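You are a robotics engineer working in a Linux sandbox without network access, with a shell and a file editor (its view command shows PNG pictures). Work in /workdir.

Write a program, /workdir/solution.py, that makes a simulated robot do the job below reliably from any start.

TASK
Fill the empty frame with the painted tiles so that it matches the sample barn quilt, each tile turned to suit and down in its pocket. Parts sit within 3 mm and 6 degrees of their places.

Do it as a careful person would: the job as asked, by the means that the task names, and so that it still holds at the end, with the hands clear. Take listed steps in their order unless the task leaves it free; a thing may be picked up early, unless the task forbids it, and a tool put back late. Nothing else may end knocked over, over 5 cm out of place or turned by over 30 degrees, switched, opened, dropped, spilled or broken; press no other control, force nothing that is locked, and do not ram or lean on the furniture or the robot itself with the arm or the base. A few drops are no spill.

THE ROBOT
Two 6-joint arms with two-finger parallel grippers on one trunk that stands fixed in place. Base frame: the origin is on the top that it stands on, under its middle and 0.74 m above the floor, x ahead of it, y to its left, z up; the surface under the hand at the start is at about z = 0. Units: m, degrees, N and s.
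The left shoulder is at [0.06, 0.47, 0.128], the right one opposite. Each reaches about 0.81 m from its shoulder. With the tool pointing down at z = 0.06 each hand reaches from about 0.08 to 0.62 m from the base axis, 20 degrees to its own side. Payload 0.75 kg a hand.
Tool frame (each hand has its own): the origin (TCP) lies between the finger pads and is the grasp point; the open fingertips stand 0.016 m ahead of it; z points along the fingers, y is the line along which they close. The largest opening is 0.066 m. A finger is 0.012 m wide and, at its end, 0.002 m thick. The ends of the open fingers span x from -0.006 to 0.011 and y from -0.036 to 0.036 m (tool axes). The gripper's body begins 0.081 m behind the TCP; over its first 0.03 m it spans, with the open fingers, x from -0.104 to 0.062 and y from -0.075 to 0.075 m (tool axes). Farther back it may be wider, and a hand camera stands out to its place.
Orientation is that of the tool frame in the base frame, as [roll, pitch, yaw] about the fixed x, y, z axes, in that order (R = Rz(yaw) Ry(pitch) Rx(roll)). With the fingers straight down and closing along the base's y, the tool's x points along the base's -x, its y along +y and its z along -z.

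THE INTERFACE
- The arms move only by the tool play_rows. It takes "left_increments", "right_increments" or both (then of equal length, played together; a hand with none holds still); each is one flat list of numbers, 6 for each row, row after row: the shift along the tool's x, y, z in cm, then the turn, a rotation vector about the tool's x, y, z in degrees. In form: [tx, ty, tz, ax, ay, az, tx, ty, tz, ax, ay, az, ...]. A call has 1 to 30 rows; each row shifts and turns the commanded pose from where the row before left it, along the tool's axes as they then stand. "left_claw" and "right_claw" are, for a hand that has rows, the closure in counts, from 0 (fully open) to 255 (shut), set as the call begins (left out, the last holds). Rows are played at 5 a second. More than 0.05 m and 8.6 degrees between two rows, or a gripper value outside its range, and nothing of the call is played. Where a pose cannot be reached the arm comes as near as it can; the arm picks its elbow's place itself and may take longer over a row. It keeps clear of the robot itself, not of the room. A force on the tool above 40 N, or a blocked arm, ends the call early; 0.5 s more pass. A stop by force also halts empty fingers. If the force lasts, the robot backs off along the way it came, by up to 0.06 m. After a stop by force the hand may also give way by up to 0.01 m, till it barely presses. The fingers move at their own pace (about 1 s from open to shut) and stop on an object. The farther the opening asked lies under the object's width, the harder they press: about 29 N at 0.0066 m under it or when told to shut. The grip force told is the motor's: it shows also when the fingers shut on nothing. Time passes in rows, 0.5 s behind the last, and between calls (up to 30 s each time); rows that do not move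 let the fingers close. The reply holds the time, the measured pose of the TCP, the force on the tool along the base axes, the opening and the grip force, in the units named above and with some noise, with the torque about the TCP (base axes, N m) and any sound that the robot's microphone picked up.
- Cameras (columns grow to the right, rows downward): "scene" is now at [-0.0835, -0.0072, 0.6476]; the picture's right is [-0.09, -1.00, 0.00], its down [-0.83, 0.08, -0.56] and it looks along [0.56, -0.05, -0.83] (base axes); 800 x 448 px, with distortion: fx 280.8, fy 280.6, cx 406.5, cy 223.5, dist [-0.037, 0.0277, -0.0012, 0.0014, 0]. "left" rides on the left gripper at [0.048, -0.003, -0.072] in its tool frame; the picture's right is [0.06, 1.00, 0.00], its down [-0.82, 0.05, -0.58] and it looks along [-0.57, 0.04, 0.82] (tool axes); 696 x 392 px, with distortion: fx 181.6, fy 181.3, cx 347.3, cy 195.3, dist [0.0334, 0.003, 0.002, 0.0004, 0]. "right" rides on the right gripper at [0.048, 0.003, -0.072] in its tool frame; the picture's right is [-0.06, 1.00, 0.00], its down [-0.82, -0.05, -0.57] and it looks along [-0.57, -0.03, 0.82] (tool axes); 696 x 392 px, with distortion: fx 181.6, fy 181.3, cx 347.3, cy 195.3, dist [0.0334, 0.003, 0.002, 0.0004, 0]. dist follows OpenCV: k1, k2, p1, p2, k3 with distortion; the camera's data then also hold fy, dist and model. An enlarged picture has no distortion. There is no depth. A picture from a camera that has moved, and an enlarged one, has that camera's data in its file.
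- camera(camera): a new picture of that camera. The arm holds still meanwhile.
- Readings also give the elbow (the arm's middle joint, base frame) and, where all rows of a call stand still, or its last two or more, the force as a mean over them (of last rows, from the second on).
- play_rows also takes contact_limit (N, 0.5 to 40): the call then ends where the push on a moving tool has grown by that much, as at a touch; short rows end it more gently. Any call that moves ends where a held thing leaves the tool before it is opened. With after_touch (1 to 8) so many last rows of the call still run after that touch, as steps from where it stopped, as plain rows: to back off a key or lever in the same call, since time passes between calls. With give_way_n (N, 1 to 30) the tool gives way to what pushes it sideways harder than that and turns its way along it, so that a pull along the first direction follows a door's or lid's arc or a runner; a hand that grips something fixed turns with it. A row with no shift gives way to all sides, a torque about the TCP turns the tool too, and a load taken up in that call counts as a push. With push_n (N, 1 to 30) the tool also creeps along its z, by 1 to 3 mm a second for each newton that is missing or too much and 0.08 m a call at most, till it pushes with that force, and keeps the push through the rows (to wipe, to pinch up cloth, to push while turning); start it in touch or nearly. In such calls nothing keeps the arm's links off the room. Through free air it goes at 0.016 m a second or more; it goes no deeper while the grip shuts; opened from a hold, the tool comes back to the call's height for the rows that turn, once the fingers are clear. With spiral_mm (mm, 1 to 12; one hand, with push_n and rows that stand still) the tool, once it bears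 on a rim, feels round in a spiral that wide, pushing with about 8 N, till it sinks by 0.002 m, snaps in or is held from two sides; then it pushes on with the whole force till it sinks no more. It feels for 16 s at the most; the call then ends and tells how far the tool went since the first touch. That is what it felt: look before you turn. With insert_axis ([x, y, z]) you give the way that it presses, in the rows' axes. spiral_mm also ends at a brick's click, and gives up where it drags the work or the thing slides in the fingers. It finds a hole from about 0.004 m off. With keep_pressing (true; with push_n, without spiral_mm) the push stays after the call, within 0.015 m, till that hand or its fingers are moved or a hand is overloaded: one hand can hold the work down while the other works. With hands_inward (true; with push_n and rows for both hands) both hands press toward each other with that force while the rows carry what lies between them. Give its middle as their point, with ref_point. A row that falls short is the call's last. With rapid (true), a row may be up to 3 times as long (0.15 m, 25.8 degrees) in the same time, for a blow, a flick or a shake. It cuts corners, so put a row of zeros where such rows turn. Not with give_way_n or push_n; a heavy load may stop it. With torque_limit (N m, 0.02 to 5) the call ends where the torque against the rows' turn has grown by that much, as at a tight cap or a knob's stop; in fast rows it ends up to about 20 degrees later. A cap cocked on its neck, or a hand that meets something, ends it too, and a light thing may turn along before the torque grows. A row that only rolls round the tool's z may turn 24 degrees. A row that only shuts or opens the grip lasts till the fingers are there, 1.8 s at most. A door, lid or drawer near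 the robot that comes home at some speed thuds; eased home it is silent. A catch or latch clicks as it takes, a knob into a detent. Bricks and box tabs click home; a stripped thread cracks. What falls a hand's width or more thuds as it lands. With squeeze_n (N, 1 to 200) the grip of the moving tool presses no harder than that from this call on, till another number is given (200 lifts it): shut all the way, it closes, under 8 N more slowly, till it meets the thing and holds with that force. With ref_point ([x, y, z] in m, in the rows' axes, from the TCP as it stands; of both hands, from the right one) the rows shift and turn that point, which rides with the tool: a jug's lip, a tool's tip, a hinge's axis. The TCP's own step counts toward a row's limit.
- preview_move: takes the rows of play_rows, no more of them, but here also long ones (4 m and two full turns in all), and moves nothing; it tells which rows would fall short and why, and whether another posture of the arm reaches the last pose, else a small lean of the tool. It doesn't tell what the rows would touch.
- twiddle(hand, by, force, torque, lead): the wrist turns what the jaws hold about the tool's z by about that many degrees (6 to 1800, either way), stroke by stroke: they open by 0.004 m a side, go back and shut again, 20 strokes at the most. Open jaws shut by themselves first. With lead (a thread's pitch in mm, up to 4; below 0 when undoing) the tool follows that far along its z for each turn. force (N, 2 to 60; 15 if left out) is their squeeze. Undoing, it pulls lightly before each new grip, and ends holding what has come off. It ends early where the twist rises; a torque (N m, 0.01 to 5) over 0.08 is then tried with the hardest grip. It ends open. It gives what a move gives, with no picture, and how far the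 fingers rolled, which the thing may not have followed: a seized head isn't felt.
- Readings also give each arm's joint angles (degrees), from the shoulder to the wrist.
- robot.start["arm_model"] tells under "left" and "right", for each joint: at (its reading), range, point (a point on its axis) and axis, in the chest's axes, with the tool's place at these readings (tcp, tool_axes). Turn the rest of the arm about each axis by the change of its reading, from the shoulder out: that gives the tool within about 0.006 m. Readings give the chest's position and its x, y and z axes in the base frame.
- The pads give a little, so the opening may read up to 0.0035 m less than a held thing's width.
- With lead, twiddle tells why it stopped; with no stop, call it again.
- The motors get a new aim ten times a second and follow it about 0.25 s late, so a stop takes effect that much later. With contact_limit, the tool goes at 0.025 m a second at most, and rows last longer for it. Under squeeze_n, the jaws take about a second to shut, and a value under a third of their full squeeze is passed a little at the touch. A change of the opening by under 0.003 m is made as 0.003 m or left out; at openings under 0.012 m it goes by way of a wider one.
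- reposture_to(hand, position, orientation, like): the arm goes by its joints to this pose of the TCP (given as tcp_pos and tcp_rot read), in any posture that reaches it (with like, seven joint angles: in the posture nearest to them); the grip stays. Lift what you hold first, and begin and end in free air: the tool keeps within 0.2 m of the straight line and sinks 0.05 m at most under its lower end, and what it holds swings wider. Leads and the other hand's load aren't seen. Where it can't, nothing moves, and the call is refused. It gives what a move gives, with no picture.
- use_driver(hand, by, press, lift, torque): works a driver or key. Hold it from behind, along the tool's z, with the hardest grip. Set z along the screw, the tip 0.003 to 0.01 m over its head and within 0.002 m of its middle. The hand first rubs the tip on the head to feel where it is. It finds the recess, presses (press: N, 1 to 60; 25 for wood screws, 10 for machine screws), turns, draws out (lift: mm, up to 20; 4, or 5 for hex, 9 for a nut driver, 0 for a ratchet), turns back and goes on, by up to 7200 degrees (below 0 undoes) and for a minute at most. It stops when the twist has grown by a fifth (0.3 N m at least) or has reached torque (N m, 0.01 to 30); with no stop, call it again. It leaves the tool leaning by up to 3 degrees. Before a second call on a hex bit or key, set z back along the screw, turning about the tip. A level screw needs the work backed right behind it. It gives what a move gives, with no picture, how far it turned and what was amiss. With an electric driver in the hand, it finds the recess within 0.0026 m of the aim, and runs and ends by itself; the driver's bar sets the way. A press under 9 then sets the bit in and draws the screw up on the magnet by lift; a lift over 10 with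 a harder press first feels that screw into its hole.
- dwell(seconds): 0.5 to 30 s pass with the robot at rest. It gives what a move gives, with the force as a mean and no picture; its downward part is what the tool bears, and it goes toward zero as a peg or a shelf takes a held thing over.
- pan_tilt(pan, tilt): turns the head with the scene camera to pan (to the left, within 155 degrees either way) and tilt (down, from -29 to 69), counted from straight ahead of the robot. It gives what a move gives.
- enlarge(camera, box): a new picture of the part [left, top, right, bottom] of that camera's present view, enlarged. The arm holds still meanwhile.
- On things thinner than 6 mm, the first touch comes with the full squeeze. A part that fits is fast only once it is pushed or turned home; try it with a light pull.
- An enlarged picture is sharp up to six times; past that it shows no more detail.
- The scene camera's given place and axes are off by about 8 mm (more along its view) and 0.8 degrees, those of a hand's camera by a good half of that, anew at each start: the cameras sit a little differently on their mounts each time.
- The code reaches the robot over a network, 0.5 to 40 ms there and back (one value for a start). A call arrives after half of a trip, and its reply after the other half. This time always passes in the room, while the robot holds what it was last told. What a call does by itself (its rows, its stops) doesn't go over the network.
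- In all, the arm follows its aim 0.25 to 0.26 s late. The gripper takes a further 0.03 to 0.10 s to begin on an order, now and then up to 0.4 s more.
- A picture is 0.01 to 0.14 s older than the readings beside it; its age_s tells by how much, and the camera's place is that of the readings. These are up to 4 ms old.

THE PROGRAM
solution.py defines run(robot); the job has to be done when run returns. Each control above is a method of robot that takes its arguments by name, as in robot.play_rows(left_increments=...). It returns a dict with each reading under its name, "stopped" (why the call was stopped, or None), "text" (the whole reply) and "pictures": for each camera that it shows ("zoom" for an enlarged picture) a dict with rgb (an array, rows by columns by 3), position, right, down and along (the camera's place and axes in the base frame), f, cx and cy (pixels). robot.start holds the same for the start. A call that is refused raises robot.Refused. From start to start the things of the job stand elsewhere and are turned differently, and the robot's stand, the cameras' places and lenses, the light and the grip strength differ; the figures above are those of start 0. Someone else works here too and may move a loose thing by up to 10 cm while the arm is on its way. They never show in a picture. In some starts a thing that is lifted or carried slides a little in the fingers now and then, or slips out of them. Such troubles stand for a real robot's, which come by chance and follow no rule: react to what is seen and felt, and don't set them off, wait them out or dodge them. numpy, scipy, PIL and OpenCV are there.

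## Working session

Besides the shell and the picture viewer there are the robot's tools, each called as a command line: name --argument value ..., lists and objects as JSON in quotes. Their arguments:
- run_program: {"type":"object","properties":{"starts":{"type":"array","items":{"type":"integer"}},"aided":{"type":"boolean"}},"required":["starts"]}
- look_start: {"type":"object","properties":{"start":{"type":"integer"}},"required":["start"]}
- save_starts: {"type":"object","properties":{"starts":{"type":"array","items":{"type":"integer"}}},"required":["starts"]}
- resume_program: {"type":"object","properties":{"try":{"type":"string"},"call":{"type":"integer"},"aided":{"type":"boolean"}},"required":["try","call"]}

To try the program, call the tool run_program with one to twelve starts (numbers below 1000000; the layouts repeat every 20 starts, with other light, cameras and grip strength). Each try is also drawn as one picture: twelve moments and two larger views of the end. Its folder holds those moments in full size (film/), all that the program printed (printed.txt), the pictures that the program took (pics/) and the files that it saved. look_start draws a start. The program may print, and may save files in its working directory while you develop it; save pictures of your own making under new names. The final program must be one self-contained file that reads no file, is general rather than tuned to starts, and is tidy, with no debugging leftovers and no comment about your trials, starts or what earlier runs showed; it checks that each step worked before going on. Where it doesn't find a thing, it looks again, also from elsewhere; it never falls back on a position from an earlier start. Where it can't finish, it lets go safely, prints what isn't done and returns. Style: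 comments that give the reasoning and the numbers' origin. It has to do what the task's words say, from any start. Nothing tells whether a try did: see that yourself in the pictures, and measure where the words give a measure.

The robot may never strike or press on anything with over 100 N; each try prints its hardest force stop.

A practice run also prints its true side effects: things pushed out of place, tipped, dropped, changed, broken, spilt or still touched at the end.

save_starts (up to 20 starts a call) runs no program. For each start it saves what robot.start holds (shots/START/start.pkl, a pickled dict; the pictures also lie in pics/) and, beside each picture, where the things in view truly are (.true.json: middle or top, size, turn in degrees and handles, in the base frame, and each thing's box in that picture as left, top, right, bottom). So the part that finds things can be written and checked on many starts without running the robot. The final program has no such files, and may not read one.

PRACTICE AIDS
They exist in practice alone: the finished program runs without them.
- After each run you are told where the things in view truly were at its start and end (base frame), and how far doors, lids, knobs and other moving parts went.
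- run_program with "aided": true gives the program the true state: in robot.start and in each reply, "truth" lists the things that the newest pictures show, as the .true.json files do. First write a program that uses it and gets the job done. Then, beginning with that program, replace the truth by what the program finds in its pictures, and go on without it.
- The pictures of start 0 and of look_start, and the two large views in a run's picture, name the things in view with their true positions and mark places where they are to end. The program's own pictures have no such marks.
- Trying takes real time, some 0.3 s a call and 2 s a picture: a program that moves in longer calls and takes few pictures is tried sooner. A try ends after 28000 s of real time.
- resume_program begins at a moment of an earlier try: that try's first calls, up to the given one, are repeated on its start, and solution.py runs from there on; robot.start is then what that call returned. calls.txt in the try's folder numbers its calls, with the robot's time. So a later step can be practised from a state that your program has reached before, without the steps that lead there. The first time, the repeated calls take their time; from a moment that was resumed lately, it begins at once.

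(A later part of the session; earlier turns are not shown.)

```bash
cd /workdir; cat src/a_head.py src/b_vision.py
```

```text
"""Copy the sample barn quilt into the empty frame, tile by tile.

The head camera reads the sample and finds the frame and the loose tiles. The
arms are too soft and their readings too far off (a centimetre, some degrees)
for pockets with half a millimetre of play, so each arm is calibrated against
the frame, and every grip and every insertion is aimed by the hand's camera.

Poses are 4 x 4 matrices in the base frame; lengths are in metres and angles in
radians unless a name or a comment says otherwise.
"""
import contextlib
import copy
import itertools

import cv2
import numpy as np
from scipy.optimize import linear_sum_assignment
from scipy.spatial.transform import Rotation

MM = 0.001
DEG = np.pi / 180

# Sizes of the parts, measured in calibrated close-up pictures. A tile's own
# frame lies in the middle of its top, with the corner of its key colour (the
# one that is not cream or yellow) towards +x, +y. The quilt frame's own frame
# lies in the middle of its floor, x pointing away from the robot.
HALF_TILE = 20 * MM
TILE_HEIGHT = 18 * MM
PITCH = 44 * MM
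HALF_POCKET = 20.5 * MM
DIVIDER_HEIGHT = 8.1 * MM
RIM_HEIGHT = 11.5 * MM
WALL_FOOT = 1.7 * MM        # where the dark walls seem to begin, over a seated tile's foot
HALF_FRAME = 101.3 * MM
BOARD_Z = 9 * MM
FLOOR_Z = 15 * MM
# The fingers are wedges; measured from their silhouettes in the hand cameras.
TIP_HALF_WIDTH = 5.3 * MM
WIDENING = 0.167
THICKENING = 0.49
POCKETS = list(itertools.product(range(4), repeat=2))
SIDES = np.array([[1., 0, 0], [0, 1, 0], [-1, 0, 0], [0, -1, 0]])
UP = np.array([0., 0, 1])
SQUARE = SIDES + np.roll(SIDES, 1, 0)
TILE_CORNERS = np.vstack([SQUARE * HALF_TILE - UP * TILE_HEIGHT, SQUARE * HALF_TILE])


# ------------------------------------------------------------------ geometry

def pose(position=(0, 0, 0), turn=(0, 0, 0)):
    """A pose from a position and a rotation vector or matrix."""
    turn = np.asarray(turn, float)
    result = np.eye(4)
    result[:3, :3] = turn if turn.ndim == 2 else cv2.Rodrigues(turn)[0]
    result[:3, 3] = position
    return result


def inverse(a):
    return pose(-a[:3, :3].T @ a[:3, 3], a[:3, :3].T)


def apply(a, points):
    return np.asarray(points) @ a[:3, :3].T + a[:3, 3]


def shifted(a, shift):
    """The pose moved along the base axes."""
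    return pose(shift) @ a


def rotation_vector(matrix):
    return Rotation.from_matrix(matrix[:3, :3]).as_rotvec()


def difference(a, b):
    """Shift and turn that lead from a to b, along the axes of a."""
    step = inverse(a) @ b
    return np.r_[step[:3, 3], rotation_vector(step)]


def twist(a, b):
    """Shift and turn that lead from a to b, along the base axes."""
    return np.r_[b[:3, 3] - a[:3, 3], rotation_vector(b @ inverse(a))]


def stepped(a, step):
    return a @ pose(step[:3], step[3:])


def yaw_of(a):
    return np.arctan2(a[1, 0] - a[0, 1], a[0, 0] + a[1, 1])


def tilt_of(a):
    return np.arccos(np.clip(a[2, 2], -1, 1))


def wrapped(angle):
    return (angle + np.pi) % (2 * np.pi) - np.pi


def unit(v):
    return v / np.linalg.norm(v, axis=-1, keepdims=True)


def ramp(x, low, high):
    return np.clip((x - low) / (high - low), 0, 1)


def spread(shift, turn):
    """Standard deviations of a pose from millimetres and degrees."""
    return np.r_[np.ones(3) * shift * MM, np.ones(3) * turn * DEG]


def pocket_middle(pocket):
    """Rows count from the far side, columns from the left, as in the sample."""
    return np.array([1.5 - pocket[0], 1.5 - pocket[1], 0]) * PITCH


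# -------------------------------------------------------------------- vision

# Hue (middle, half width, degrees) and least saturation of the key colours,
# wide enough for lit tops, shaded sides and the cameras' colour casts.
KEY_COLOURS = {"red": (-1, 13, 0.5), "teal": (172, 25, 0.28),
               "blue": (224, 22, 0.3), "pink": (316, 32, 0.08)}
CELL = 2 * MM               # grain of the rectified pictures used for searching
SAMPLE_SLOPE = 72 * DEG     # of the easel, from the level
TURNED_OVER = pose(-UP * TILE_HEIGHT, unit(SIDES[0] + SIDES[1]) * np.pi)    # a tile then looks the same


def camera_pose(picture):
    u, _, v = np.linalg.svd(np.column_stack(
        [picture["right"], picture["down"], picture["along"]]))
    return pose(picture["position"], u @ v)


class Block:
    """A box between two corners in its own frame: an obstacle to sight or hand."""

    def __init__(self, placed, low, high):
        self.into = inverse(placed)
        self.low, self.high = np.array(low, float), np.array(high, float)

    def crossed(self, eye, points):
        eye = apply(self.into, eye)
        rays = apply(self.into, points) - eye + 1e-12
        first, second = (self.low - eye) / rays, (self.high - eye) / rays
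        enters, leaves = np.minimum(first, second).max(-1), np.maximum(first, second).min(-1)
        return (enters < leaves) & (enters < 1) & (leaves > 0)

    def distance(self, points):
        """Negative inside."""
        local = apply(self.into, points)
        out = np.maximum(self.low - local, local - self.high)
        return np.linalg.norm(np.maximum(out, 0), axis=-1) + np.minimum(out.max(-1), 0)


def tile_block(tile, margin=0.0):
    half = HALF_TILE + margin
    return Block(tile, (-half, -half, -TILE_HEIGHT - margin), (half, half, 0))


def frame_blocks(frame):
    """The frame as a slab up to the dividers' tops, and its four rims."""
    return [Block(frame, (-HALF_FRAME, -HALF_FRAME, -FLOOR_Z), (HALF_FRAME, HALF_FRAME, DIVIDER_HEIGHT))] + [
        Block(frame @ pose(turn=UP * k * np.pi / 2), (1.5 * PITCH + HALF_POCKET, -HALF_FRAME, -FLOOR_Z),
              (HALF_FRAME, HALF_FRAME, RIM_HEIGHT)) for k in range(4)]


class View:
    """An undistorted picture with the best known pose of its camera."""

    def __init__(self, picture, camera):
        self.camera = camera
        self.f = picture["f"]
        self.centre = np.array([picture["cx"], picture["cy"]])
        self.rgb = cv2.GaussianBlur(picture["rgb"].astype(np.float32), (0, 0), 0.7)
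        self.free = np.ones(self.rgb.shape[:2], np.float32)
        self.free[:3] = self.free[-3:] = self.free[:, :3] = self.free[:, -3:] = 0
        self.blocks = []

    def behind(self, blocks):
        """The same view, told that these blocks stand in the way."""
        other = copy.copy(self)
        other.blocks = self.blocks + list(blocks)
        return other

    def project(self, points):
        local = apply(inverse(self.camera), points)
        return self.f * local[..., :2] / np.maximum(local[..., 2:], MM) + self.centre

    def pixels_per_metre(self, points):
        return self.f / np.maximum(apply(inverse(self.camera), points)[..., 2], MM)

    @staticmethod
    def sample(image, pixels):
        """The image at an (n, m, 2) array of pixels; zero outside."""
        return cv2.remap(image, pixels.astype(np.float32), None, cv2.INTER_LINEAR)

    def sees(self, points):
        seen = self.sample(self.free, self.project(points)[None])[0] > 0.99
        for block in self.blocks:
            seen &= ~block.crossed(self.camera[:3, 3], points)
        return seen

    def hide(self, points, margin=3):
        """Marks what lies behind the convex hull of the points as unseen."""
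        hull = cv2.convexHull(np.clip(self.project(points), -2e4, 2e4).astype(np.int32))
        cv2.fillConvexPoly(self.free, hull, 0)
        cv2.polylines(self.free, [hull], True, 0, 2 * margin)

    def rectify(self, plane, half):
        """Colours and visibility on a patch of a plane, and the patch's points."""
        x, y = np.meshgrid(*[np.arange(-h, h + CELL / 2, CELL) for h in half])
        points = np.dstack([x, y, 0 * x])
        pixels = self.project(apply(plane, points))
        blur = 0.3 * CELL * self.pixels_per_metre(plane[:3, 3])
        smooth = cv2.GaussianBlur(self.rgb, (0, 0), float(np.clip(blur, 0.3, 3)))
        return self.sample(smooth, pixels), self.sample(self.free, pixels) > 0.5, points


def key_paint(rgb, kind):
    """How much each pixel looks like the key colour of that kind, 0 to 1."""
    hue, saturation, value = cv2.split(cv2.cvtColor(rgb / np.float32(255), cv2.COLOR_RGB2HSV))
    middle, width, least = KEY_COLOURS[kind]
    off = np.abs((hue - middle + 180) % 360 - 180)
    # Glare pales every colour, and may burn pink out to pure white.
    least *= 1 - 0.4 * ramp(value, 0.9, 0.98)
    paint = ramp(off, 1.15 * width, 0.85 * width) * ramp(value, 0.12, 0.2) * ramp(saturation / least, 0.8, 1.2)
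    return np.maximum(paint, ramp(rgb.min(-1), 230, 245)) if kind == "pink" else paint


def light_paint(rgb, kind):
    """Grows with the yellowness (pink tiles) or whiteness (others) of a colour."""
    if kind == "pink":
        return np.maximum(rgb[..., :2].min(-1) - rgb[..., 2], 0)
    return rgb.min(-1)


def turned_grid(half, yaw):
    """Coordinates of a template's cells in a frame turned by yaw."""
    count = int(half / CELL)
    x, y = np.meshgrid(*[np.arange(-count, count + 1) * CELL] * 2)
    return x * np.cos(yaw) + y * np.sin(yaw), y * np.cos(yaw) - x * np.sin(yaw)


def correlate(image, weights):
    return cv2.filter2D(image.astype(np.float32), -1, weights.astype(np.float32),
                        borderType=cv2.BORDER_CONSTANT)


def tile_scores(rgb, seen, kind, yaws, lone=True):
    """For each yaw, a map of how well a tile's top fits there (1 is perfect)."""
    key = key_paint(rgb, kind) * seen
    # The light half is told from table and board by being the lightest thing near.
    light = light_paint(rgb, kind)
    lightest = cv2.dilate(cv2.blur(light, (3, 3)), np.ones((25, 25)))
    light = ramp(light / np.maximum(lightest, 60), 0.65, 0.85) * seen * (1 - key)
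    maps = []
    for yaw in yaws:
        x, y = turned_grid(0.036, yaw)
        size = np.maximum(abs(x), abs(y))
        first = (size < HALF_TILE) & (x + y > MM)
        second = (size < HALF_TILE) & (x + y < -MM)
        ring = (size > HALF_TILE + MM) & (size < HALF_TILE + 6 * MM) & lone
        area = first.sum() + second.sum()
        maps.append(correlate(key, (first - 1.0 * second - 0.25 * ring) / area)
                    + correlate(light, (second - 1.0 * first - 0.5 * ring) / area))
    return np.array(maps)


def spot_tiles(view, kind, middle, half, least=0.45):
    """Rough poses of the tiles of one kind whose tops lie about level with middle."""
    plane = pose(middle)
    rgb, seen, points = view.rectify(plane, np.add(half, 0.03))
    yaws = np.arange(0, 360, 12) * DEG
    scores = tile_scores(rgb, seen, kind, yaws)
    best = scores.max(0) * np.all(np.abs(points[..., :2]) <= half, axis=-1)
    found = []
    while best.max() > least:
        at = np.unravel_index(best.argmax(), best.shape)
        tile = plane @ pose(points[at], UP * yaws[scores[:, at[0], at[1]].argmax()])
        if painted_as(view, tile, kind):
            found.append(tile)
        best[np.linalg.norm(points - points[at], axis=-1) < 0.025] = 0
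    return found


def spot_frame(view, middle, half, yaws, heights=(0,)):
    """Rough pose of the empty frame: light pockets within dark bars."""
    best = (-np.inf, None)
    for height in heights:
        plane = shifted(middle, UP * (height + DIVIDER_HEIGHT))
        rgb, seen, points = view.rectify(plane, np.add(half, 0.12))
        level = np.log(rgb[..., 1] + 10) * seen
        around = cv2.blur(level, (21, 21)) / (cv2.blur(seen * 1.0, (21, 21)) + 1e-6)
        contrast = np.clip(level - around, -0.5, 0.3) * seen
        near = np.all(np.abs(points[..., :2]) <= half, axis=-1)
        for yaw in yaws:
            x, y = turned_grid(0.145, yaw)
            size = np.maximum(abs(x), abs(y))
            to_bar = np.minimum(*[abs((v + PITCH / 2) % PITCH - PITCH / 2) for v in (x, y)])
            dark = (size < HALF_FRAME) & ((size > 2 * PITCH - MM) | (to_bar < 2.5 * MM))
            light = (size < 2 * PITCH) & (to_bar > 5 * MM)
            score = correlate(contrast, light / light.sum() - dark / dark.sum()) * near
            at = np.unravel_index(score.argmax(), score.shape)
            if score[at] > best[0]:
                best = score[at], plane @ pose(points[at] - UP * DIVIDER_HEIGHT, UP * yaw)
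    return best[1]


class Fit:
    """A fitted pose, the share of the expected edges that were met, and the
    information (inverse covariance) that the picture gave about it."""

    def __init__(self, fitted, share, count, information):
        self.pose, self.share, self.count, self.information = fitted, share, count, information


def locate_edges(view, placed, points, along, inward, reach, rate):
    """Searches across model edges for their place in the picture.

    rate(inside, outside, index) says how much a pair of colours looks like the
    edge. Returns the indices met, their pixels, the normals, and how many
    points were in view.
    """
    world = apply(placed, points)
    pixels = view.project(world)
    tangent = unit(view.project(apply(placed, points + along * MM)) - pixels + 1e-9)
    normal = tangent[:, ::-1] * [1, -1]
    towards = view.project(apply(placed, points + inward * MM)) - pixels
    normal *= np.where((towards * normal).sum(1) > 0, -1, 1)[:, None]
    index = np.flatnonzero(view.sees(world))
    if len(index) == 0:
        return index, pixels[index], normal[index], 0
    pixels, tangent, normal = pixels[index], tangent[index], normal[index]
    limit = np.maximum(reach * view.pixels_per_metre(world[index]), 1.5)
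    steps = np.arange(-np.ceil(limit.max()) - 3, np.ceil(limit.max()) + 3.1, 0.5)
    lines = pixels[:, None] + normal[:, None] * steps[:, None]
    colours = sum(view.sample(view.rgb, lines + k * tangent[:, None]) for k in (-1, 0, 1)) / 3
    # Colours are compared 1.5 px to either side, just beyond the blur of an edge.
    inside, outside, steps = colours[:, :-6], colours[:, 6:], steps[3:-3]
    change = np.linalg.norm(colours[:, 4:-2] - colours[:, 2:-4], axis=-1)
    peak = (change >= np.roll(change, 1, 1)) & (change > np.roll(change, -1, 1))
    peak &= (np.abs(steps) <= limit[:, None]) & (view.sample(view.free, lines)[:, 3:-3] > 0.99)
    score = rate(inside, outside, index) * peak * (1 - 0.3 * (steps / limit[:, None]) ** 2)
    at = np.clip(score.argmax(1), 1, len(steps) - 2)
    row = np.arange(len(index))
    before, top, after = (change[row, at + k] for k in (-1, 0, 1))
    offset = steps[at] + 0.25 * np.clip((before - after) / (before - 2 * top + after - 1e-6), -1, 1)
    met = score[row, at] > 0.2
    return index[met], (pixels + normal * offset[:, None])[met], normal[met], len(index)


def fit_edges(view, start, edges, reaches, prior, sigma):
    """Moves a pose till the model's edges lie on those of the picture.

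    edges(view, pose) gives the model's visible edge points and their rating;
    the search narrows from reach to reach (mm). The pose is held to prior
    with standard deviations sigma, along its own axes.
    """
    current, share, count, information = start, 0.0, 0, np.zeros((6, 6))
    for reach in reaches:
< truncated lines 365-367 >
... MM, rate)
        if len(index) < 8:
            return Fit(current, 0.0, 0, np.zeros((6, 6)))
        points = points[index]
        for _ in range(4):
            local = inverse(view.camera) @ current
            x, y, z = apply(local, points).T
            error = ((view.project(apply(current, points)) - pixels) * normal).sum(1)
            slope = np.column_stack([normal, -(normal[:, 0] * x + normal[:, 1] * y) / z])
            slope = (slope * (view.f / z)[:, None]) @ local[:3, :3]
            jacobian = np.hstack([slope, np.cross(points, slope)])
            # Cauchy weights; an edge is taken as good to a pixel, since
            # neighbouring points share most of their error.
            scale = np.maximum(0.3 * reach * MM * view.f / z, 0.5)
            weight = 1 / (1 + (error / scale) ** 2)
            information = (jacobian.T * weight) @ jacobian
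            pull = (jacobian.T * weight) @ error + difference(prior, current) / sigma ** 2
            current = stepped(current, -np.linalg.solve(information + np.diag(sigma ** -2.0), pull))
        count = int(np.sum(np.abs(error) < np.maximum(0.35 * MM * view.f / z, 0.8)))
        share = count / expected
    return Fit(current, share, count, information)


def foot_corners(tile):
    return apply(tile, TILE_CORNERS[:4])


def face_colour(view, tile, points):
    world = apply(tile, points)
    seen = view.sees(world)
    if not seen.any():
        return np.full(3, -1000.0)
    return np.median(view.sample(view.rgb, view.project(world[seen])[None])[0], axis=0)


def unlike(colours, known, shade):
    """Distance of colours from a known one whose brightness may be off by the factor shade."""
    gain = np.clip((colours * known).sum(-1) / ((known ** 2).sum(-1) + 1), 1 / shade, shade)
    return np.linalg.norm(colours - gain[..., None] * known, axis=-1)


HALF_TOP = np.array([[3, 3, 0], [13, -7, 0], [-7, 13, 0], [13, 3, 0], [3, 13, 0],
                     [13, 13, 0], [8, 8, 0], [8, -1, 0], [-1, 8, 0]]) * MM


def tile_edges(view, tile):
    """The edges of a tile that face the camera, each known by the colour within."""
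    eye = apply(inverse(tile), view.camera[:3, 3])
    marks = np.linspace(-0.85, 0.85, 10)[:, None]
    key, light = [(face_colour(view, tile, half), half.mean(0)) for half in (HALF_TOP, -HALF_TOP)]
    lines = [(marks * [HALF_TILE, -HALF_TILE, 0], unit(SIDES[0] - SIDES[1]), SIDES[0], *key)]
    for out, along, top in zip(SIDES, np.roll(SIDES, 1, 0), (key, key, light, light)):
        edge = (out + marks * along) * HALF_TILE
        lines.append((edge, along, -out, *top))
        # A side face counts once it is seen at more than a grazing 5 degrees.
        if unit(eye - out * HALF_TILE) @ out > 0.09:
            waist = edge - UP * TILE_HEIGHT / 2
            side = face_colour(view, tile, waist[2:-2]), waist.mean(0)
            lines.append((edge - UP * TILE_HEIGHT, along, UP, *side))
            for end in (along, -along):
                upright = (out + end) * HALF_TILE + (marks[1::3] - 1) * UP * TILE_HEIGHT / 2
                lines.append((upright, UP, -end, *side))
    points, along, inward, colours, middles = (
        np.vstack([np.broadcast_to(line[k], line[0].shape) for line in lines]) for k in range(5))
    # The hand's shadow often lies across a face, so its shades close to the edge
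    # count as well as its middle one, and each may be a little lighter or darker.
    shades = [colours]
    for part in (0.1, 0.3):
        close = apply(tile, points + part * (middles - points))
        shade = view.sample(view.rgb, view.project(close)[None])[0]
        same_paint = np.minimum(unlike(shade, colours, 3), unlike(colours, shade, 3)) < 15 + 30 * part
        shades.append(np.where((same_paint & view.sees(close))[:, None], shade, colours))

    def rate(inside, outside, index):
        strange = np.min([unlike(inside, shade[index, None], 1.2) for shade in shades], axis=0)
        step = np.linalg.norm(outside - inside, axis=-1)
        return ramp(step, 4, 30) / (1 + (strange / (15 + 0.25 * step)) ** 4)

    return points, along, inward, rate


def painted_as(view, tile, kind):
    """Whether the two halves of the top have the colours of that kind."""
    halves = np.float32([face_colour(view, tile, sign * HALF_TOP) for sign in (1, -1)]).clip(0)
    # Either half may lie in the hand's shadow, so brightness itself does not count.
    brightness = halves.max(1)
    paint = key_paint((halves * np.clip(60 / (brightness + 1), 1, 2.5)[:, None])[None], kind)[0]
    paleness = light_paint(halves, kind) / np.maximum(brightness, 45)
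    return paint[0] > 0.4 and paint[1] < 0.4 and paleness[1] > paleness[0] + 0.1


def fit_tile(view, guess, kind, sigma):
    """The tile near guess. Unless the first fit is all but perfect, fits from
    tilted and shifted starts compete with it."""
    ways = [np.array([np.cos(a), np.sin(a), 0]) for a in np.arange(6) * np.pi / 3]
    steps = [np.zeros(6)] + [np.r_[way * 2.5 * MM, 0, 0, 0] for way in ways[::2]] + [
        np.r_[0, 0, 0, way * 18 * DEG] for way in ways]
    best = Fit(guess, 0.0, 0, None)
    for step in steps:
        start = stepped(guess, np.clip(step, -1.5 * sigma, 1.5 * sigma))
        fit = fit_edges(view, start, tile_edges, (5, 3.5, 2.5, 1.5, 1), guess, sigma)
        if fit.share > best.share and fit.count >= 22 and painted_as(view, fit.pose, kind):
            best = fit
        if best.share > 0.95:
            break
    return best


def fit_patch(view, kind, place, mask, area):
    """The tile, turned any way, that shows a patch of its key colour: that mask
    of the picture, with that area facing the camera and its middle at place.

    The paint goes right through, so the face towards the camera counts as the
    top. Of turns some 8 degrees apart, those that best cover the patch compete.
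    """
    marks = np.arange(-18, 19, 4)
    spots = [(x, y, 0, *UP) for x in marks for y in marks if x + y > 0]
    for mark, depth in itertools.product(marks, (2, 7, 11, 16)):
        spots += [(20, mark, -depth, *SIDES[0]), (mark, 20, -depth, *SIDES[1])]
    spots = np.array(spots)     # millimetres and normal; each stands for 18 square millimetres
    towards = unit(view.camera[:3, 3] - place)
    turns = Rotation.random(6000, 0).as_matrix()
    turns = turns[turns[:, :, 2] @ towards > 0.1]
    points = spots[:, :3] * MM @ turns.transpose(0, 2, 1)
    shown = np.maximum(towards @ turns @ spots[:, 3:].T, 0) * 18 * MM ** 2
    middles = place - (points * shown[..., None]).sum(1) / shown.sum(1)[:, None]
    # Along the line of sight, each is placed so that it stands on the board.
    lowest = middles[:, 2] + (turns[:, 2] @ TILE_CORNERS.T).min(1)
    middles += np.outer(BOARD_Z - lowest, towards / towards[2])
    cover = (view.sample(mask, view.project(points + middles[:, None])) * shown).sum(1) / (shown.sum(1) + area)
    guesses = [pose(middles[k], turns[k]) for k in np.argsort(-cover)[:60]]
    fits = [fit_edges(view, guess, tile_edges, (4, 3, 2, 1.5, 1), guess, spread(8, 12)) for guess in guesses]
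    good = [fit for fit in fits if fit.share > 0.75 and fit.count > 45
            and fit.pose[:3, 2] @ towards > 0.1 and painted_as(view, fit.pose, kind)]
    return max(good, key=lambda fit: fit.count, default=None)


def spot_upended(view, kind, middle, half, known):
    """Poses of tiles that stand on edge or lean steeply, as after a fall. They
    show as patches of key colour that none of the known poses accounts for."""
    eye = view.camera[:3, 3]
    paint = key_paint(view.rgb.clip(0, 230), kind)      # so that white does not pass for pink
    mask = cv2.morphologyEx(np.uint8(paint * view.free > 0.5), cv2.MORPH_OPEN, None)
    count, labels, sizes, centres = cv2.connectedComponentsWithStats(mask)
    for label in range(1, count):
        ray = view.camera[:3, :3] @ np.r_[(centres[label] - view.centre) / view.f, 1]
        place = eye + ray * (BOARD_Z + HALF_TILE - eye[2]) / min(ray[2], -0.1)
        area = sizes[label, cv2.CC_STAT_AREA] / view.pixels_per_metre(place) ** 2 / np.linalg.norm(ray)
        if (60 * MM ** 2 < area < 2000 * MM ** 2 and np.all(np.abs(place - middle)[:2] < half)
                and all(np.linalg.norm(place[:2] - tile[:2, 3]) > 0.024 for tile in known)):
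            fit = fit_patch(view, kind, place, np.float32(labels == label), area)
            if fit:     # of the two painted faces, the upper one is taken for the top
                yield fit.pose @ TURNED_OVER if fit.pose[2, 2] < -0.15 else fit.pose


def frame_lines():
    """Points on the top and foot edges of the frame's walls, with the way
    along the wall, the way out of it and whether it is a top edge."""
    rows = []
    for out, along in zip(SIDES, np.roll(SIDES, 1, 0)):
        for pocket, mark in itertools.product(POCKETS, (-14, -7, 0, 7, 14)):
            foot = pocket_middle(pocket) - out * HALF_POCKET + along * mark * MM
            height = RIM_HEIGHT if foot @ out < -1.5 * PITCH else DIVIDER_HEIGHT
            rows += [(foot + UP * WALL_FOOT, along, out, False), (foot + UP * height, along, out, True)]
        for mark in np.arange(-96, 97, 6):
            rows.append((out * HALF_FRAME + along * mark * MM + UP * RIM_HEIGHT, along, out, True))
    return [np.array(column) for column in zip(*rows)]


FRAME_LINES = frame_lines()


def frame_edges(view, frame, seated=()):
    """The outline of the frame's dark walls against what lies behind them, and
    the diagonals of the tiles that are seated at these poses within it."""
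    points, along, out, top = FRAME_LINES
    facing = ((apply(inverse(frame), view.camera[:3, 3]) - points) * out).sum(1) > 0
    lines = [np.hstack([points, along, -out])[facing != top]]
    for tile in seated:
        for mark in np.linspace(-0.75, 0.75, 8) * HALF_TILE:
            lines.append(np.r_[apply(tile, (mark, -mark, 0.05 * MM)), unit(tile[:3, 0] - tile[:3, 1]), tile[:3, 0]])
    lines = np.vstack(lines)
    lines = lines[view.behind(tile_block(frame @ tile, 1.5 * MM) for tile in seated).sees(apply(frame, lines[:, :3]))]
    diagonal = lines[:, 2:3] > TILE_HEIGHT

    def rate(inside, outside, index):
        wall, ground = inside[..., :2].mean(-1), outside[..., :2].mean(-1)
        return np.where(diagonal[index], ramp(np.linalg.norm(outside - inside, axis=-1), 20, 70),
                        ramp((ground - wall) / (ground + 10), 0.05, 0.45))

    return lines[:, :3], lines[:, 3:6], lines[:, 6:], rate


def refit_frame(view, guess, seated):
    """The frame within 5 mm of guess. Its edges and their shadows run side by
    side a few millimetres apart, so fits from a grid of starts compete."""
    edges = frame_edges(view, guess, seated)
    fits = [fit_edges(view, guess @ pose((x, y, 0)), lambda *_: edges, (2, 1.5, 1, 0.7), guess, spread(2.5, 0.35))
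            for x, y in itertools.product(np.arange(-2, 3) * 2.5 * MM, repeat=2)]
    return max(fits, key=lambda fit: fit.count - np.sum((difference(guess, fit.pose)[:3] / (2 * MM)) ** 2))


def finger_points(gap, side, x, thick, back):
    """Points of a finger in the frame of the fingertips. x runs from -1 to 1
    over its width, thick from 0 (pad) to 1 (outside), back from its tip."""
    x, thick, back = np.broadcast_arrays(x, thick, back)
    return np.stack([x * (TIP_HALF_WIDTH + WIDENING * back),
                     side * (gap / 2 + thick * THICKENING * back), -back], -1)


def finger_outline(gap):
    """The three edges of each finger's silhouette: tip, far pad edge, near back."""
    marks = np.linspace(0.1, 1, 12)
    points, along, inward = [], [], []
    for side in (-1, 1):
        for line, within in ((finger_points(gap, side, 1.7 * marks - 0.95, 0, 0), -UP),
                             (finger_points(gap, side, -1, 0, marks * 0.018), SIDES[0]),
                             (finger_points(gap, side, 1, 1, marks * 0.012), -SIDES[0])):
            points.append(line)
            along += [unit(line[-1] - line[0])] * len(line)
            inward += [within] * len(line)
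    return np.vstack(points), np.array(along), np.array(inward)


def fit_fingers(view, gap):
    """Where the fingertips are, for a view whose camera is given in their frame."""
    points, along, inward = finger_outline(gap)
    level = np.log(view.rgb.max(-1) + 15)
    # The cameras sit up to a centimetre off their stated place on the hand.
    shifts = np.array(list(itertools.product(np.arange(-14, 14.5), np.arange(-14, 14.5),
                                             np.arange(-14, 14.5, 2)))) * MM
    body = np.vstack([finger_points(gap, side, x, 0.3, np.array([2, 6, 10]) * MM)
                      for side in (-1, 1) for x in (-0.7, 0, 0.7)])
    across = unit(np.cross(along, points - view.camera[:3, 3]))
    across *= np.sign((across * inward).sum(1))[:, None]
    within, beyond = (view.sample(level, view.project(shifts[:, None] + p))
                      for p in (np.vstack([points + across * MM, body]), points - across * MM))
    within[within == 0] = np.median(level)
    start = pose(shifts[(np.minimum(beyond, np.median(level)).mean(1) - within.mean(1)).argmax()])

    def rate(inside, outside, _):
        finger, ground = inside.max(-1), outside.max(-1)
        return ramp(ground - finger, 10, 60) * ramp(finger, 110, 70)

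    return fit_edges(view, start, lambda *_: (points, along, inward, rate),
                     (2, 1, 0.5), start, spread(5, 0.3))


def read_sample(view):
    """The sample as {pocket: (kind, yaw)} and the pose of its face, or None.

    The sample leans on an easel behind the board. Upright planes at several
    distances are tried; the right one shows sixteen tiles at the frame's pitch.
    """
    yaws = np.arange(4) * np.pi / 2
    cells = np.round([pocket_middle(p)[:2] / CELL for p in POCKETS]).astype(int)
    best = (0, None, None)
    for distance, yaw in itertools.product(np.arange(0.52, 0.72, 0.02), np.array([-8, 0, 8]) * DEG):
        plane = pose((distance, 0, 0.13), UP * yaw) @ pose(turn=(0, -SAMPLE_SLOPE, 0))
        rgb, seen, points = view.rectify(plane, (0.17, 0.26))
        scores = np.array([tile_scores(rgb, seen, kind, yaws, lone=False) for kind in KEY_COLOURS])
        scores = scores.reshape(-1, *seen.shape)
        likeliest = cv2.dilate(scores.max(0), np.ones((3, 3)))
        total = sum(np.roll(likeliest, (-dy, -dx), (0, 1)) for dx, dy in cells)
        y, x = np.unravel_index(total.argmax(), total.shape)
        if total[y, x] > best[0]:
            votes = [np.roll(scores, (2 - y - dy, 2 - x - dx), (1, 2))[:, :5, :5].max((1, 2))
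                     for dx, dy in cells]
            best = total[y, x], np.array(votes), plane @ pose(points[y, x])
    _, votes, face = best
    if votes is None:
        return None
    ranked = np.sort(votes, axis=1)
    if ranked[:, -1].min() < 0.45 or (ranked[:, -1] - ranked[:, -2]).min() < 0.1:
        return None
    kinds = list(KEY_COLOURS)
    return {p: (kinds[v // 4], yaws[v % 4]) for p, v in zip(POCKETS, votes.argmax(1))}, face
```

```bash
cd /workdir; cat src/c_arm.py
```

```text
# ---------------------------------------------------------------------- arms

class Trouble(Exception):
    """A step did not work out; the scene has to be looked at anew."""


JOINTS = [0, 1, 3, 4, 5, 6]             # the third of the seven readings is fixed
TIPS = pose((0, 0, 0.016))              # the fingertips, seen from the TCP
DOWN = pose(turn=np.diag([-1., 1, -1]))
WRIST_BACK = 0.216                      # from the fingertips to the wrist's centre
LINK = 0.303                            # upper arm and forearm are about equally long
LONGEST_REACH = 2 * LINK - 7 * MM
FOOT_EDGE = 0.1                         # sideways from the shoulder; a wall may stand just beyond
EASY_REACH = 0.51                       # beyond it the hand's scatter grows from 1 to several mm
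CRAMPED_REACH = 0.23                    # at about 0.2 the hand meets the arm's own foot
FULL_OPENING = 66.1 * MM
TRAVEL_Z = 0.07                         # a held tile then clears the others by 25 mm
HAND_VIEW = [150, 20, 545, 242]         # the part of the picture ahead of the fingers
WIDE_VIEW = [70, 0, 626, 313]
TIP_VIEW = [240, 95, 460, 219]

# What the readings do not tell, with its usual size: the place of the arm's
# foot, the zeros of four joints, the seat of the hand and the sag of three links.
ERROR_SIZES = np.r_[spread(12, (0.5, 0.5, 3)), np.full(4, 3 * DEG),
                    spread(2.5, (0.6, 0.6, 3)), np.full(3, 3 * DEG)]

# A joint follows its aim only once that leads by enough to beat the friction.
# Middle and half width of this dead band, fitted to free moves of these arms;
# two parts grow with gravity's lever about the joint (per metre).
SAG = np.array([0, 2.23, 1.81, 2.5, 0, 0]) * DEG
FRICTION = np.array([0.1, 0.15, 0.43, 0.12, 0.19, 0.12]) * DEG
LOAD_FRICTION = np.array([0, 1.27, 0, 0, 0, 0]) * DEG
ROW_UNITS = spread(10, 1)               # rows are given in centimetres and degrees


def read_pose(reply, side):
    turn = Rotation.from_euler("xyz", reply[side + "_tcp_rot"], degrees=True)
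    return pose(reply[side + "_tcp_pos"], turn.as_matrix())


class Arm:
    """One arm, moved by the true pose of its fingertips."""

    def __init__(self, robot, side):
        self.robot, self.side = robot, side
        self.outwards = 1 if side == "left" else -1
        # Beside the board, out of the head camera's sight lines and the other arm's way.
        self.parking = pose((0.33, 0.42 * self.outwards, 0.24)) @ DOWN
        start = robot.start
        model = start["arm_model"][side]
        self.home = np.radians(model["at"])[JOINTS]
        self.limits = np.radians(model["range"])[JOINTS]
        self.points = np.array(model["point"])[JOINTS] + start["chest position"]
        self.axes = unit(np.array(model["axis"])[JOINTS])
        self.home_tcp = read_pose(start, side)
        self.stated_mount = inverse(self.home_tcp) @ camera_pose(start["pictures"][side])
        self.mount = inverse(TIPS) @ self.stated_mount
        self.errors = np.zeros(len(ERROR_SIZES))
        self.doubt = np.diag(ERROR_SIZES ** 2)
        self.joints = self.aim = self.home
        self.command, self.command_known = self.home_tcp, False     # the pose that rows start from
        self.gap = start[side + "_finger_gap"]
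        self.tile = self.held = None    # the tile in the fingers, and its pose seen from their tips

    # Kinematics

    def tcp(self, joints):
        """The TCP as the robot reads it, and its Jacobian."""
        chain, axes, points = np.eye(4), [], []
        for axis, point, angle in zip(self.axes, self.points, joints - self.home):
            axes.append(chain[:3, :3] @ axis)
            points.append(apply(chain, point))
            link = pose(turn=axis * angle)
            link[:3, 3] = point - link[:3, :3] @ point
            chain = chain @ link
        chain = chain @ self.home_tcp
        return chain, np.vstack([np.cross(axes, chain[:3, 3] - points).T, np.transpose(axes)])

    def read_tcp(self, joints):
        return self.tcp(joints)[0]

    def tips(self, joints=None, errors=None):
        """Where the fingertips truly are at these joint readings."""
        joints = self.joints if joints is None else joints
        errors = self.errors if errors is None else errors
        levers = self.tcp(joints)[1][2]     # gravity's lever about each joint
        bend = np.r_[0, errors[6:10], 0] + levers * np.r_[0, errors[[16, 17, 18, 18]], 0]
        foot = stepped(pose(self.points[1]), errors[:6]) @ pose(-self.points[1])
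        return stepped(foot @ self.tcp(joints + bend)[0] @ TIPS, errors[10:16])

    def solve(self, target, joints, forward):
        """Newton's method for forward(joints) = target, from the given joints."""
        for _ in range(40):
            miss = twist(forward(joints), target)
            if np.abs(miss).max() < 1e-5:
                return joints
            slope = self.tcp(joints)[1]
            step = np.linalg.solve(slope.T @ slope + 1e-6 * np.eye(6), slope.T @ miss)
            joints = joints + step * min(1, 0.3 / np.abs(step).max())
            joints[2] = max(joints[2], 4 * DEG)     # the elbow stays up
        raise Trouble(f"the {self.side} arm cannot reach")

    def joints_for(self, tips, near=None):
        joints = self.solve(tips, self.joints if near is None else near, self.tips).copy()
        joints[5] = wrapped(joints[5])
        if np.any(joints < self.limits[:, 0] + 2 * DEG) or np.any(joints > self.limits[:, 1] - 2 * DEG):
            raise Trouble(f"the {self.side} arm would meet a joint's limit")
        return joints

    def short_step(self, tips, joints):
        """Joint angles after a short step, and which joints rest in it.

        The dead bands of shoulder and elbow are some 10 mm wide at the hand,
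        and turning them round spoils the height. So both rest in a level step,
        and the shoulder wherever it would have to rise. The hand pitches
        instead, by a degree for 4 mm.
        """
        usual, spared = self.joints_for(tips, joints), joints
        level = abs(tips[2, 3] - self.tips(joints)[2, 3]) < 0.5 * MM
        resting = np.array([0, level or usual[1] < joints[1], level, 0, 0, 0], bool)
        for _ in range(5):
            slope = self.tcp(spared)[1]
            slope[:3, 1] = 0                        # this column now stands for the pitch,
            if level:
                slope[:, 2] = np.r_[UP, 0, 0, 0]    # and this one for the height
            step = np.linalg.solve(slope, twist(self.tips(spared), tips))
            pitch, step[resting] = abs(step[1]), 0
            spared = spared + np.clip(step, -0.2, 0.2)
        if resting.any() and pitch < 2.5 * DEG and np.abs(step).max() < 1e-3:
            return spared, resting
        return usual, np.zeros(6, bool)

    def shoulder(self):
        return self.points[1] + self.errors[:3]

    def wrist(self, tips):
        """The wrist's centre, seen from the shoulder."""
        return apply(tips, -UP * WRIST_BACK) - self.shoulder()

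    def reach(self, tips):
        return np.linalg.norm(self.wrist(tips))

    def elbow_out(self, tips):
        """How far the elbow's housing (0.11 wide) stands out sideways from the shoulder.

        With the hand near the arm's foot the upper arm leans back and outwards.
        Its crooked end lies 11.3 degrees behind the line to the elbow's joint.
        """
        x, y, z = self.wrist(tips)
        flat = np.hypot(x, y)
        slope = np.arctan2(z, flat) + np.arccos(min(1, self.reach(tips) / (2 * LINK))) + 11.3 * DEG
        return ((LINK * np.cos(slope) - 0.015) * y * self.outwards + 0.055 * abs(x)) / flat

    def strain(self, tips):
        """0 for an easy pose, growing towards a stretched or a cramped arm, infinite out of reach."""
        x, y, _ = self.wrist(tips)
        roll = wrapped(np.arctan2(y, x) - yaw_of(tips @ DOWN))
        if self.reach(tips) > LONGEST_REACH or abs(roll) > 160 * DEG:
            return np.inf
        return ((max(0, self.reach(tips) - EASY_REACH) / 0.043) ** 2
                + (max(0, CRAMPED_REACH - self.reach(tips)) / 0.02) ** 2
                + (max(0, self.elbow_out(tips) - FOOT_EDGE) / 0.005) ** 2)

    def farther(self, tips, distance):
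        """The pose moved level, away from the shoulder."""
        return shifted(tips, distance * unit((tips[:3, 3] - self.shoulder()) * (1, 1, 0)))

    def drawn_in(self, tips, spare=8 * MM):
        """The pose, moved towards the shoulder till that much reach is to spare."""
        while self.reach(tips) > LONGEST_REACH - spare and abs(tips[2, 3]) < 0.3:
            tips = self.farther(tips, -2 * MM)
        return tips

    # Motion

    def line(self, start, end, step):
        """Joint angles along a line of the TCP, which bends round the shoulder
        where the elbow would stand out. The wrist's roll is spread evenly over
        it, so that it never passes its stop."""
        first, last = self.read_tcp(start), self.read_tcp(end)
        swing = np.cross(first[:3, 2], last[:3, 2])
        swing *= np.arccos(min(1, first[:3, 2] @ last[:3, 2])) / (np.linalg.norm(swing) + 1e-12)
        shift = last[:3, 3] - first[:3, 3]
        turn = np.linalg.norm(swing) + abs(end[5] - start[5]) + 1.5 * abs(end[0] - start[0])
        count = int(np.ceil(max(np.linalg.norm(shift) / step, turn / (8 * DEG), 1)))
        widest = max(FOOT_EDGE, self.elbow_out(self.tips(start)), self.elbow_out(self.tips(end))) + 2 * MM
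        path = [start]
        for part in np.arange(1, count) / count:
            between = pose(first[:3, 3] + part * shift, pose(turn=part * swing)[:3, :3] @ first[:3, :3])
            for detour in np.arange(0, 0.1, 0.004):
                joints = self.solve(self.farther(between, detour), path[-1], self.read_tcp).copy()
                if self.elbow_out(self.tips(joints)) < widest:
                    break
            joints[5] = start[5] + part * (end[5] - start[5])
            path.append(joints)
        return path[1:] + [end]

    def band(self, joints):
        """Middle and half width of each joint's dead band."""
        levers = self.tcp(joints)[1][2]
        return SAG * levers, FRICTION + LOAD_FRICTION * np.abs(levers)

    def move(self, *legs, opening=None, fine=False):
        """Takes the fingertips along legs of (pose, step per row).

        Each joint's aim is led by its dead band in the way that it has to
        turn, and a row of its own takes up the band where a leg begins. In
        fine moves no joint turns round within a leg.
        """
        aims, joints = [], self.joints
        middle, half = self.band(joints)
        edge = np.clip((self.aim - joints - middle) / half, -1, 1)
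        for target, step in legs:
            if fine:
                end, resting = self.short_step(target, joints)
                count = int(np.linalg.norm(twist(self.tips(joints), target)[:3]) / step) + 1
                path = np.linspace(joints, end, count + 1)[1:]
            else:
                path, resting = self.line(joints, self.joints_for(target, joints), step), False
            for index, following in enumerate(path):
                change = following - joints
                wanted = np.where(np.abs(change) > 0.03 * DEG / len(path), np.sign(change), edge)
                wanted = np.where(resting, 0, wanted)
                if index == 0 and np.any(np.abs(wanted - edge) > 0.7):
                    aims.append(joints + middle + wanted * half)
                joints, edge = following, wanted
                middle, half = self.band(joints)
                aims.append(joints + middle + edge * half)
        self.play(aims + [aims[-1]], opening)

    def level(self, target):
        """The pose at the present height of the fingertips."""
        return shifted(target, UP * (self.tips()[2, 3] - target[2, 3]))

    def place(self, target, step, tolerance):
        """A fine move, corrected till the fingertips are over the target."""
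        self.move((target, step), fine=True)
        if self.tips()[2, 3] - target[2, 3] > 9 * MM:     # in free air they lag by 5 mm at most
            raise Trouble(f"something is in the {self.side} hand's way")
        for _ in range(2):
            if np.abs(twist(self.tips(), target)[:2]).max() > tolerance:
                self.move((self.level(target), 1 * MM), fine=True)

    def lower(self, target, step, tolerance, slide=False):
        """A fine move down, carried on while the fingertips stay too high.
        With slide, they first go level till they are over the target.
        Returns how much too high they ended."""
        deeper = 0
        for _ in range(3):
            legs = [(self.level(target), 1.5 * MM)] if slide else []
            self.move(*legs, (shifted(target, -UP * deeper), step), fine=True)
            high = self.tips()[2, 3] - target[2, 3]
            if high < tolerance:
                break
            deeper, step = min(deeper + 0.8 * high, 3 * MM), 1 * MM
        return high

    def read(self, reply):
        """The pose is read more finely than the joints, so these are worked out from it."""
        self.gap = reply[self.side + "_finger_gap"]
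        self.joints = self.solve(read_pose(reply, self.side),
                                 np.radians(reply[self.side + "_joint angles"])[JOINTS], self.read_tcp)
        if reply["stopped"] or "out of reach" in reply["text"]:
            self.aim = self.joints + self.band(self.joints)[0]
            self.command, self.command_known = self.read_tcp(self.aim), False
            raise Trouble(f"the {self.side} arm stopped: {reply['stopped'] or 'out of reach'}")

    def play(self, aims, opening=None):
        """Plays joint aims as rows of the TCP."""
        rows, command = [], self.command
        for aim in aims:
            following = self.read_tcp(aim)
            step = difference(command, following)
            parts = int(max(np.linalg.norm(step[:3]) / 0.049, np.linalg.norm(step[3:]) / (8.5 * DEG))) + 1
            for left in range(parts, 0, -1):
                # The robot keeps two decimals of a row; the next row makes up for the rest.
                rows.append(np.round(difference(command, following) / left / ROW_UNITS, 2))
                command = stepped(command, rows[-1] * ROW_UNITS)
        for first in range(0, len(rows), 30):
            order = {self.side + "_increments": np.ravel(rows[first:first + 30]).tolist()}
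            if opening is not None:
                order[self.side + "_claw"] = int(round(255 * (1 - opening / FULL_OPENING)))
            self.read(self.robot.play_rows(**order))
        self.aim, self.command = aims[-1], command

    def reposture(self, tips):
        """Rows only shift a command that the robot does not tell; this names it outright."""
        aim = self.joints_for(tips)
        tcp = self.read_tcp(aim)
        position = tcp[:3, 3].round(3)
        angles = Rotation.from_matrix(tcp[:3, :3]).as_euler("xyz", degrees=True).round(1)
        self.read(self.robot.reposture_to(hand=self.side, position=position.tolist(), orientation=angles.tolist(),
                                          like=np.insert(aim / DEG, 2, 0).tolist()))
        self.command = pose(position, Rotation.from_euler("xyz", angles, degrees=True).as_matrix())
        self.aim, self.command_known = aim, True

    def regain_command(self):
        """After a stop: straight up into free air, and there a new command."""
        if not self.command_known:
            here = self.tips()
            high = self.drawn_in(shifted(here, UP * max(0.01, 0.1 - here[2, 3])))
            self.move((here @ pose(-UP * 8 * MM), 3 * MM), (high, 0.01))
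            self.reposture(high)

    def set_opening(self, opening):
        """Works the fingers alone, and waits till they have come to rest."""
        for _ in range(3):
            before = self.gap
            self.play([self.aim] * 3, opening)
            if abs(self.gap - opening) < MM or abs(self.gap - before) < 0.3 * MM or (opening == 0 and self.grips()):
                break

    def grips(self):
        """Whether the opening is that of a held tile; the pads give by up to 3.5 mm."""
        return 2 * HALF_TILE - 4 * MM < self.gap < 2 * HALF_TILE + 0.8 * MM

    def open_ground(self, tips):
        """The nearest place at travel height where the hand may swing round
        freely: clear of the easel ahead and the camera's pole behind."""
        place = np.array([np.clip(tips[0, 3], 0.22, 0.42), np.clip(tips[1, 3], -0.42, 0.42),
                          max(tips[2, 3], TRAVEL_Z)])
        return shifted(tips, place - tips[:3, 3])

    def travel(self, target, opening=None):
        """Up, across the open ground, and to the target, the last part slowly."""
        here = self.tips()
        raised = [self.drawn_in(shifted(p, UP * max(0, TRAVEL_Z - p[2, 3])), 0) for p in (here, target)]
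        route = [raised[0]]
        if np.linalg.norm(difference(here, target)[3:]) > 15 * DEG or abs(here[1, 3] - target[1, 3]) > 0.1:
            route += [p for p in map(self.open_ground, raised) if self.strain(p) < np.inf]
        route.append(raised[1])
        speed = 0.025 if self.tile else 0.04
        legs, last = [], here
        for waypoint in route:
            if np.abs(difference(last, waypoint)).max() > 2 * MM:
                legs.append((waypoint, speed if legs else 0.015))
                last = waypoint
        self.move(*legs, (target, 5 * MM), opening=opening)

    def park(self):
        if np.linalg.norm(self.tips()[:3, 3] - self.parking[:3, 3]) > 0.04:
            self.travel(self.parking)

    # The hand's camera

    def look(self, box=HAND_VIEW):
        """A view from the hand, with the fingers masked."""
        picture = self.robot.enlarge(camera=self.side, box=box)["pictures"]["zoom"]
        self.joints = self.solve(camera_pose(picture) @ inverse(self.stated_mount), self.joints, self.read_tcp)
        tips = self.tips()
        view = View(picture, tips @ self.mount)
        for side in (-1, 1):
            wedge = finger_points(self.gap, side, *np.meshgrid((-1, 1), (0, 1), (0, 0.07))).reshape(-1, 3)
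            knuckle = (0.02, side * (self.gap / 2 + 0.05), -0.055)
            view.hide(apply(tips, np.vstack([wedge, knuckle])))
        return view

    def find_fingers(self):
        """Learns how the camera sits relative to the fingertips."""
        picture = self.robot.enlarge(camera=self.side, box=TIP_VIEW)["pictures"]["zoom"]
        fit = fit_fingers(View(picture, self.mount), self.gap)
        if fit.share > 0.65:
            self.mount = inverse(fit.pose) @ self.mount
        return fit.share > 0.65

    def learn_errors(self, fit, frame):
        """Corrects the model so that the frame, as just seen, lies at frame
        (iterated Kalman filter)."""
        in_hand = inverse(self.tips()) @ fit.pose
        noise = np.linalg.inv(fit.information + np.diag(spread(100, 30) ** -2.0))
        noise += np.diag(spread(0.4, 0.15) ** 2)    # what the model cannot follow

        def miss(errors):
            return difference(frame, self.tips(errors=errors) @ in_hand)

        errors = self.errors
        for _ in range(2):
            now = miss(errors)
            slope = np.column_stack([(miss(errors + step) - now) / 1e-5
                                     for step in np.eye(len(errors)) * 1e-5])
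            gain = self.doubt @ slope.T @ np.linalg.inv(slope @ self.doubt @ slope.T + noise)
            errors = self.errors - gain @ (now + slope @ (self.errors - errors))
        self.errors = errors
        self.doubt = self.doubt - gain @ slope @ self.doubt + np.diag((0.005 * ERROR_SIZES) ** 2)
```

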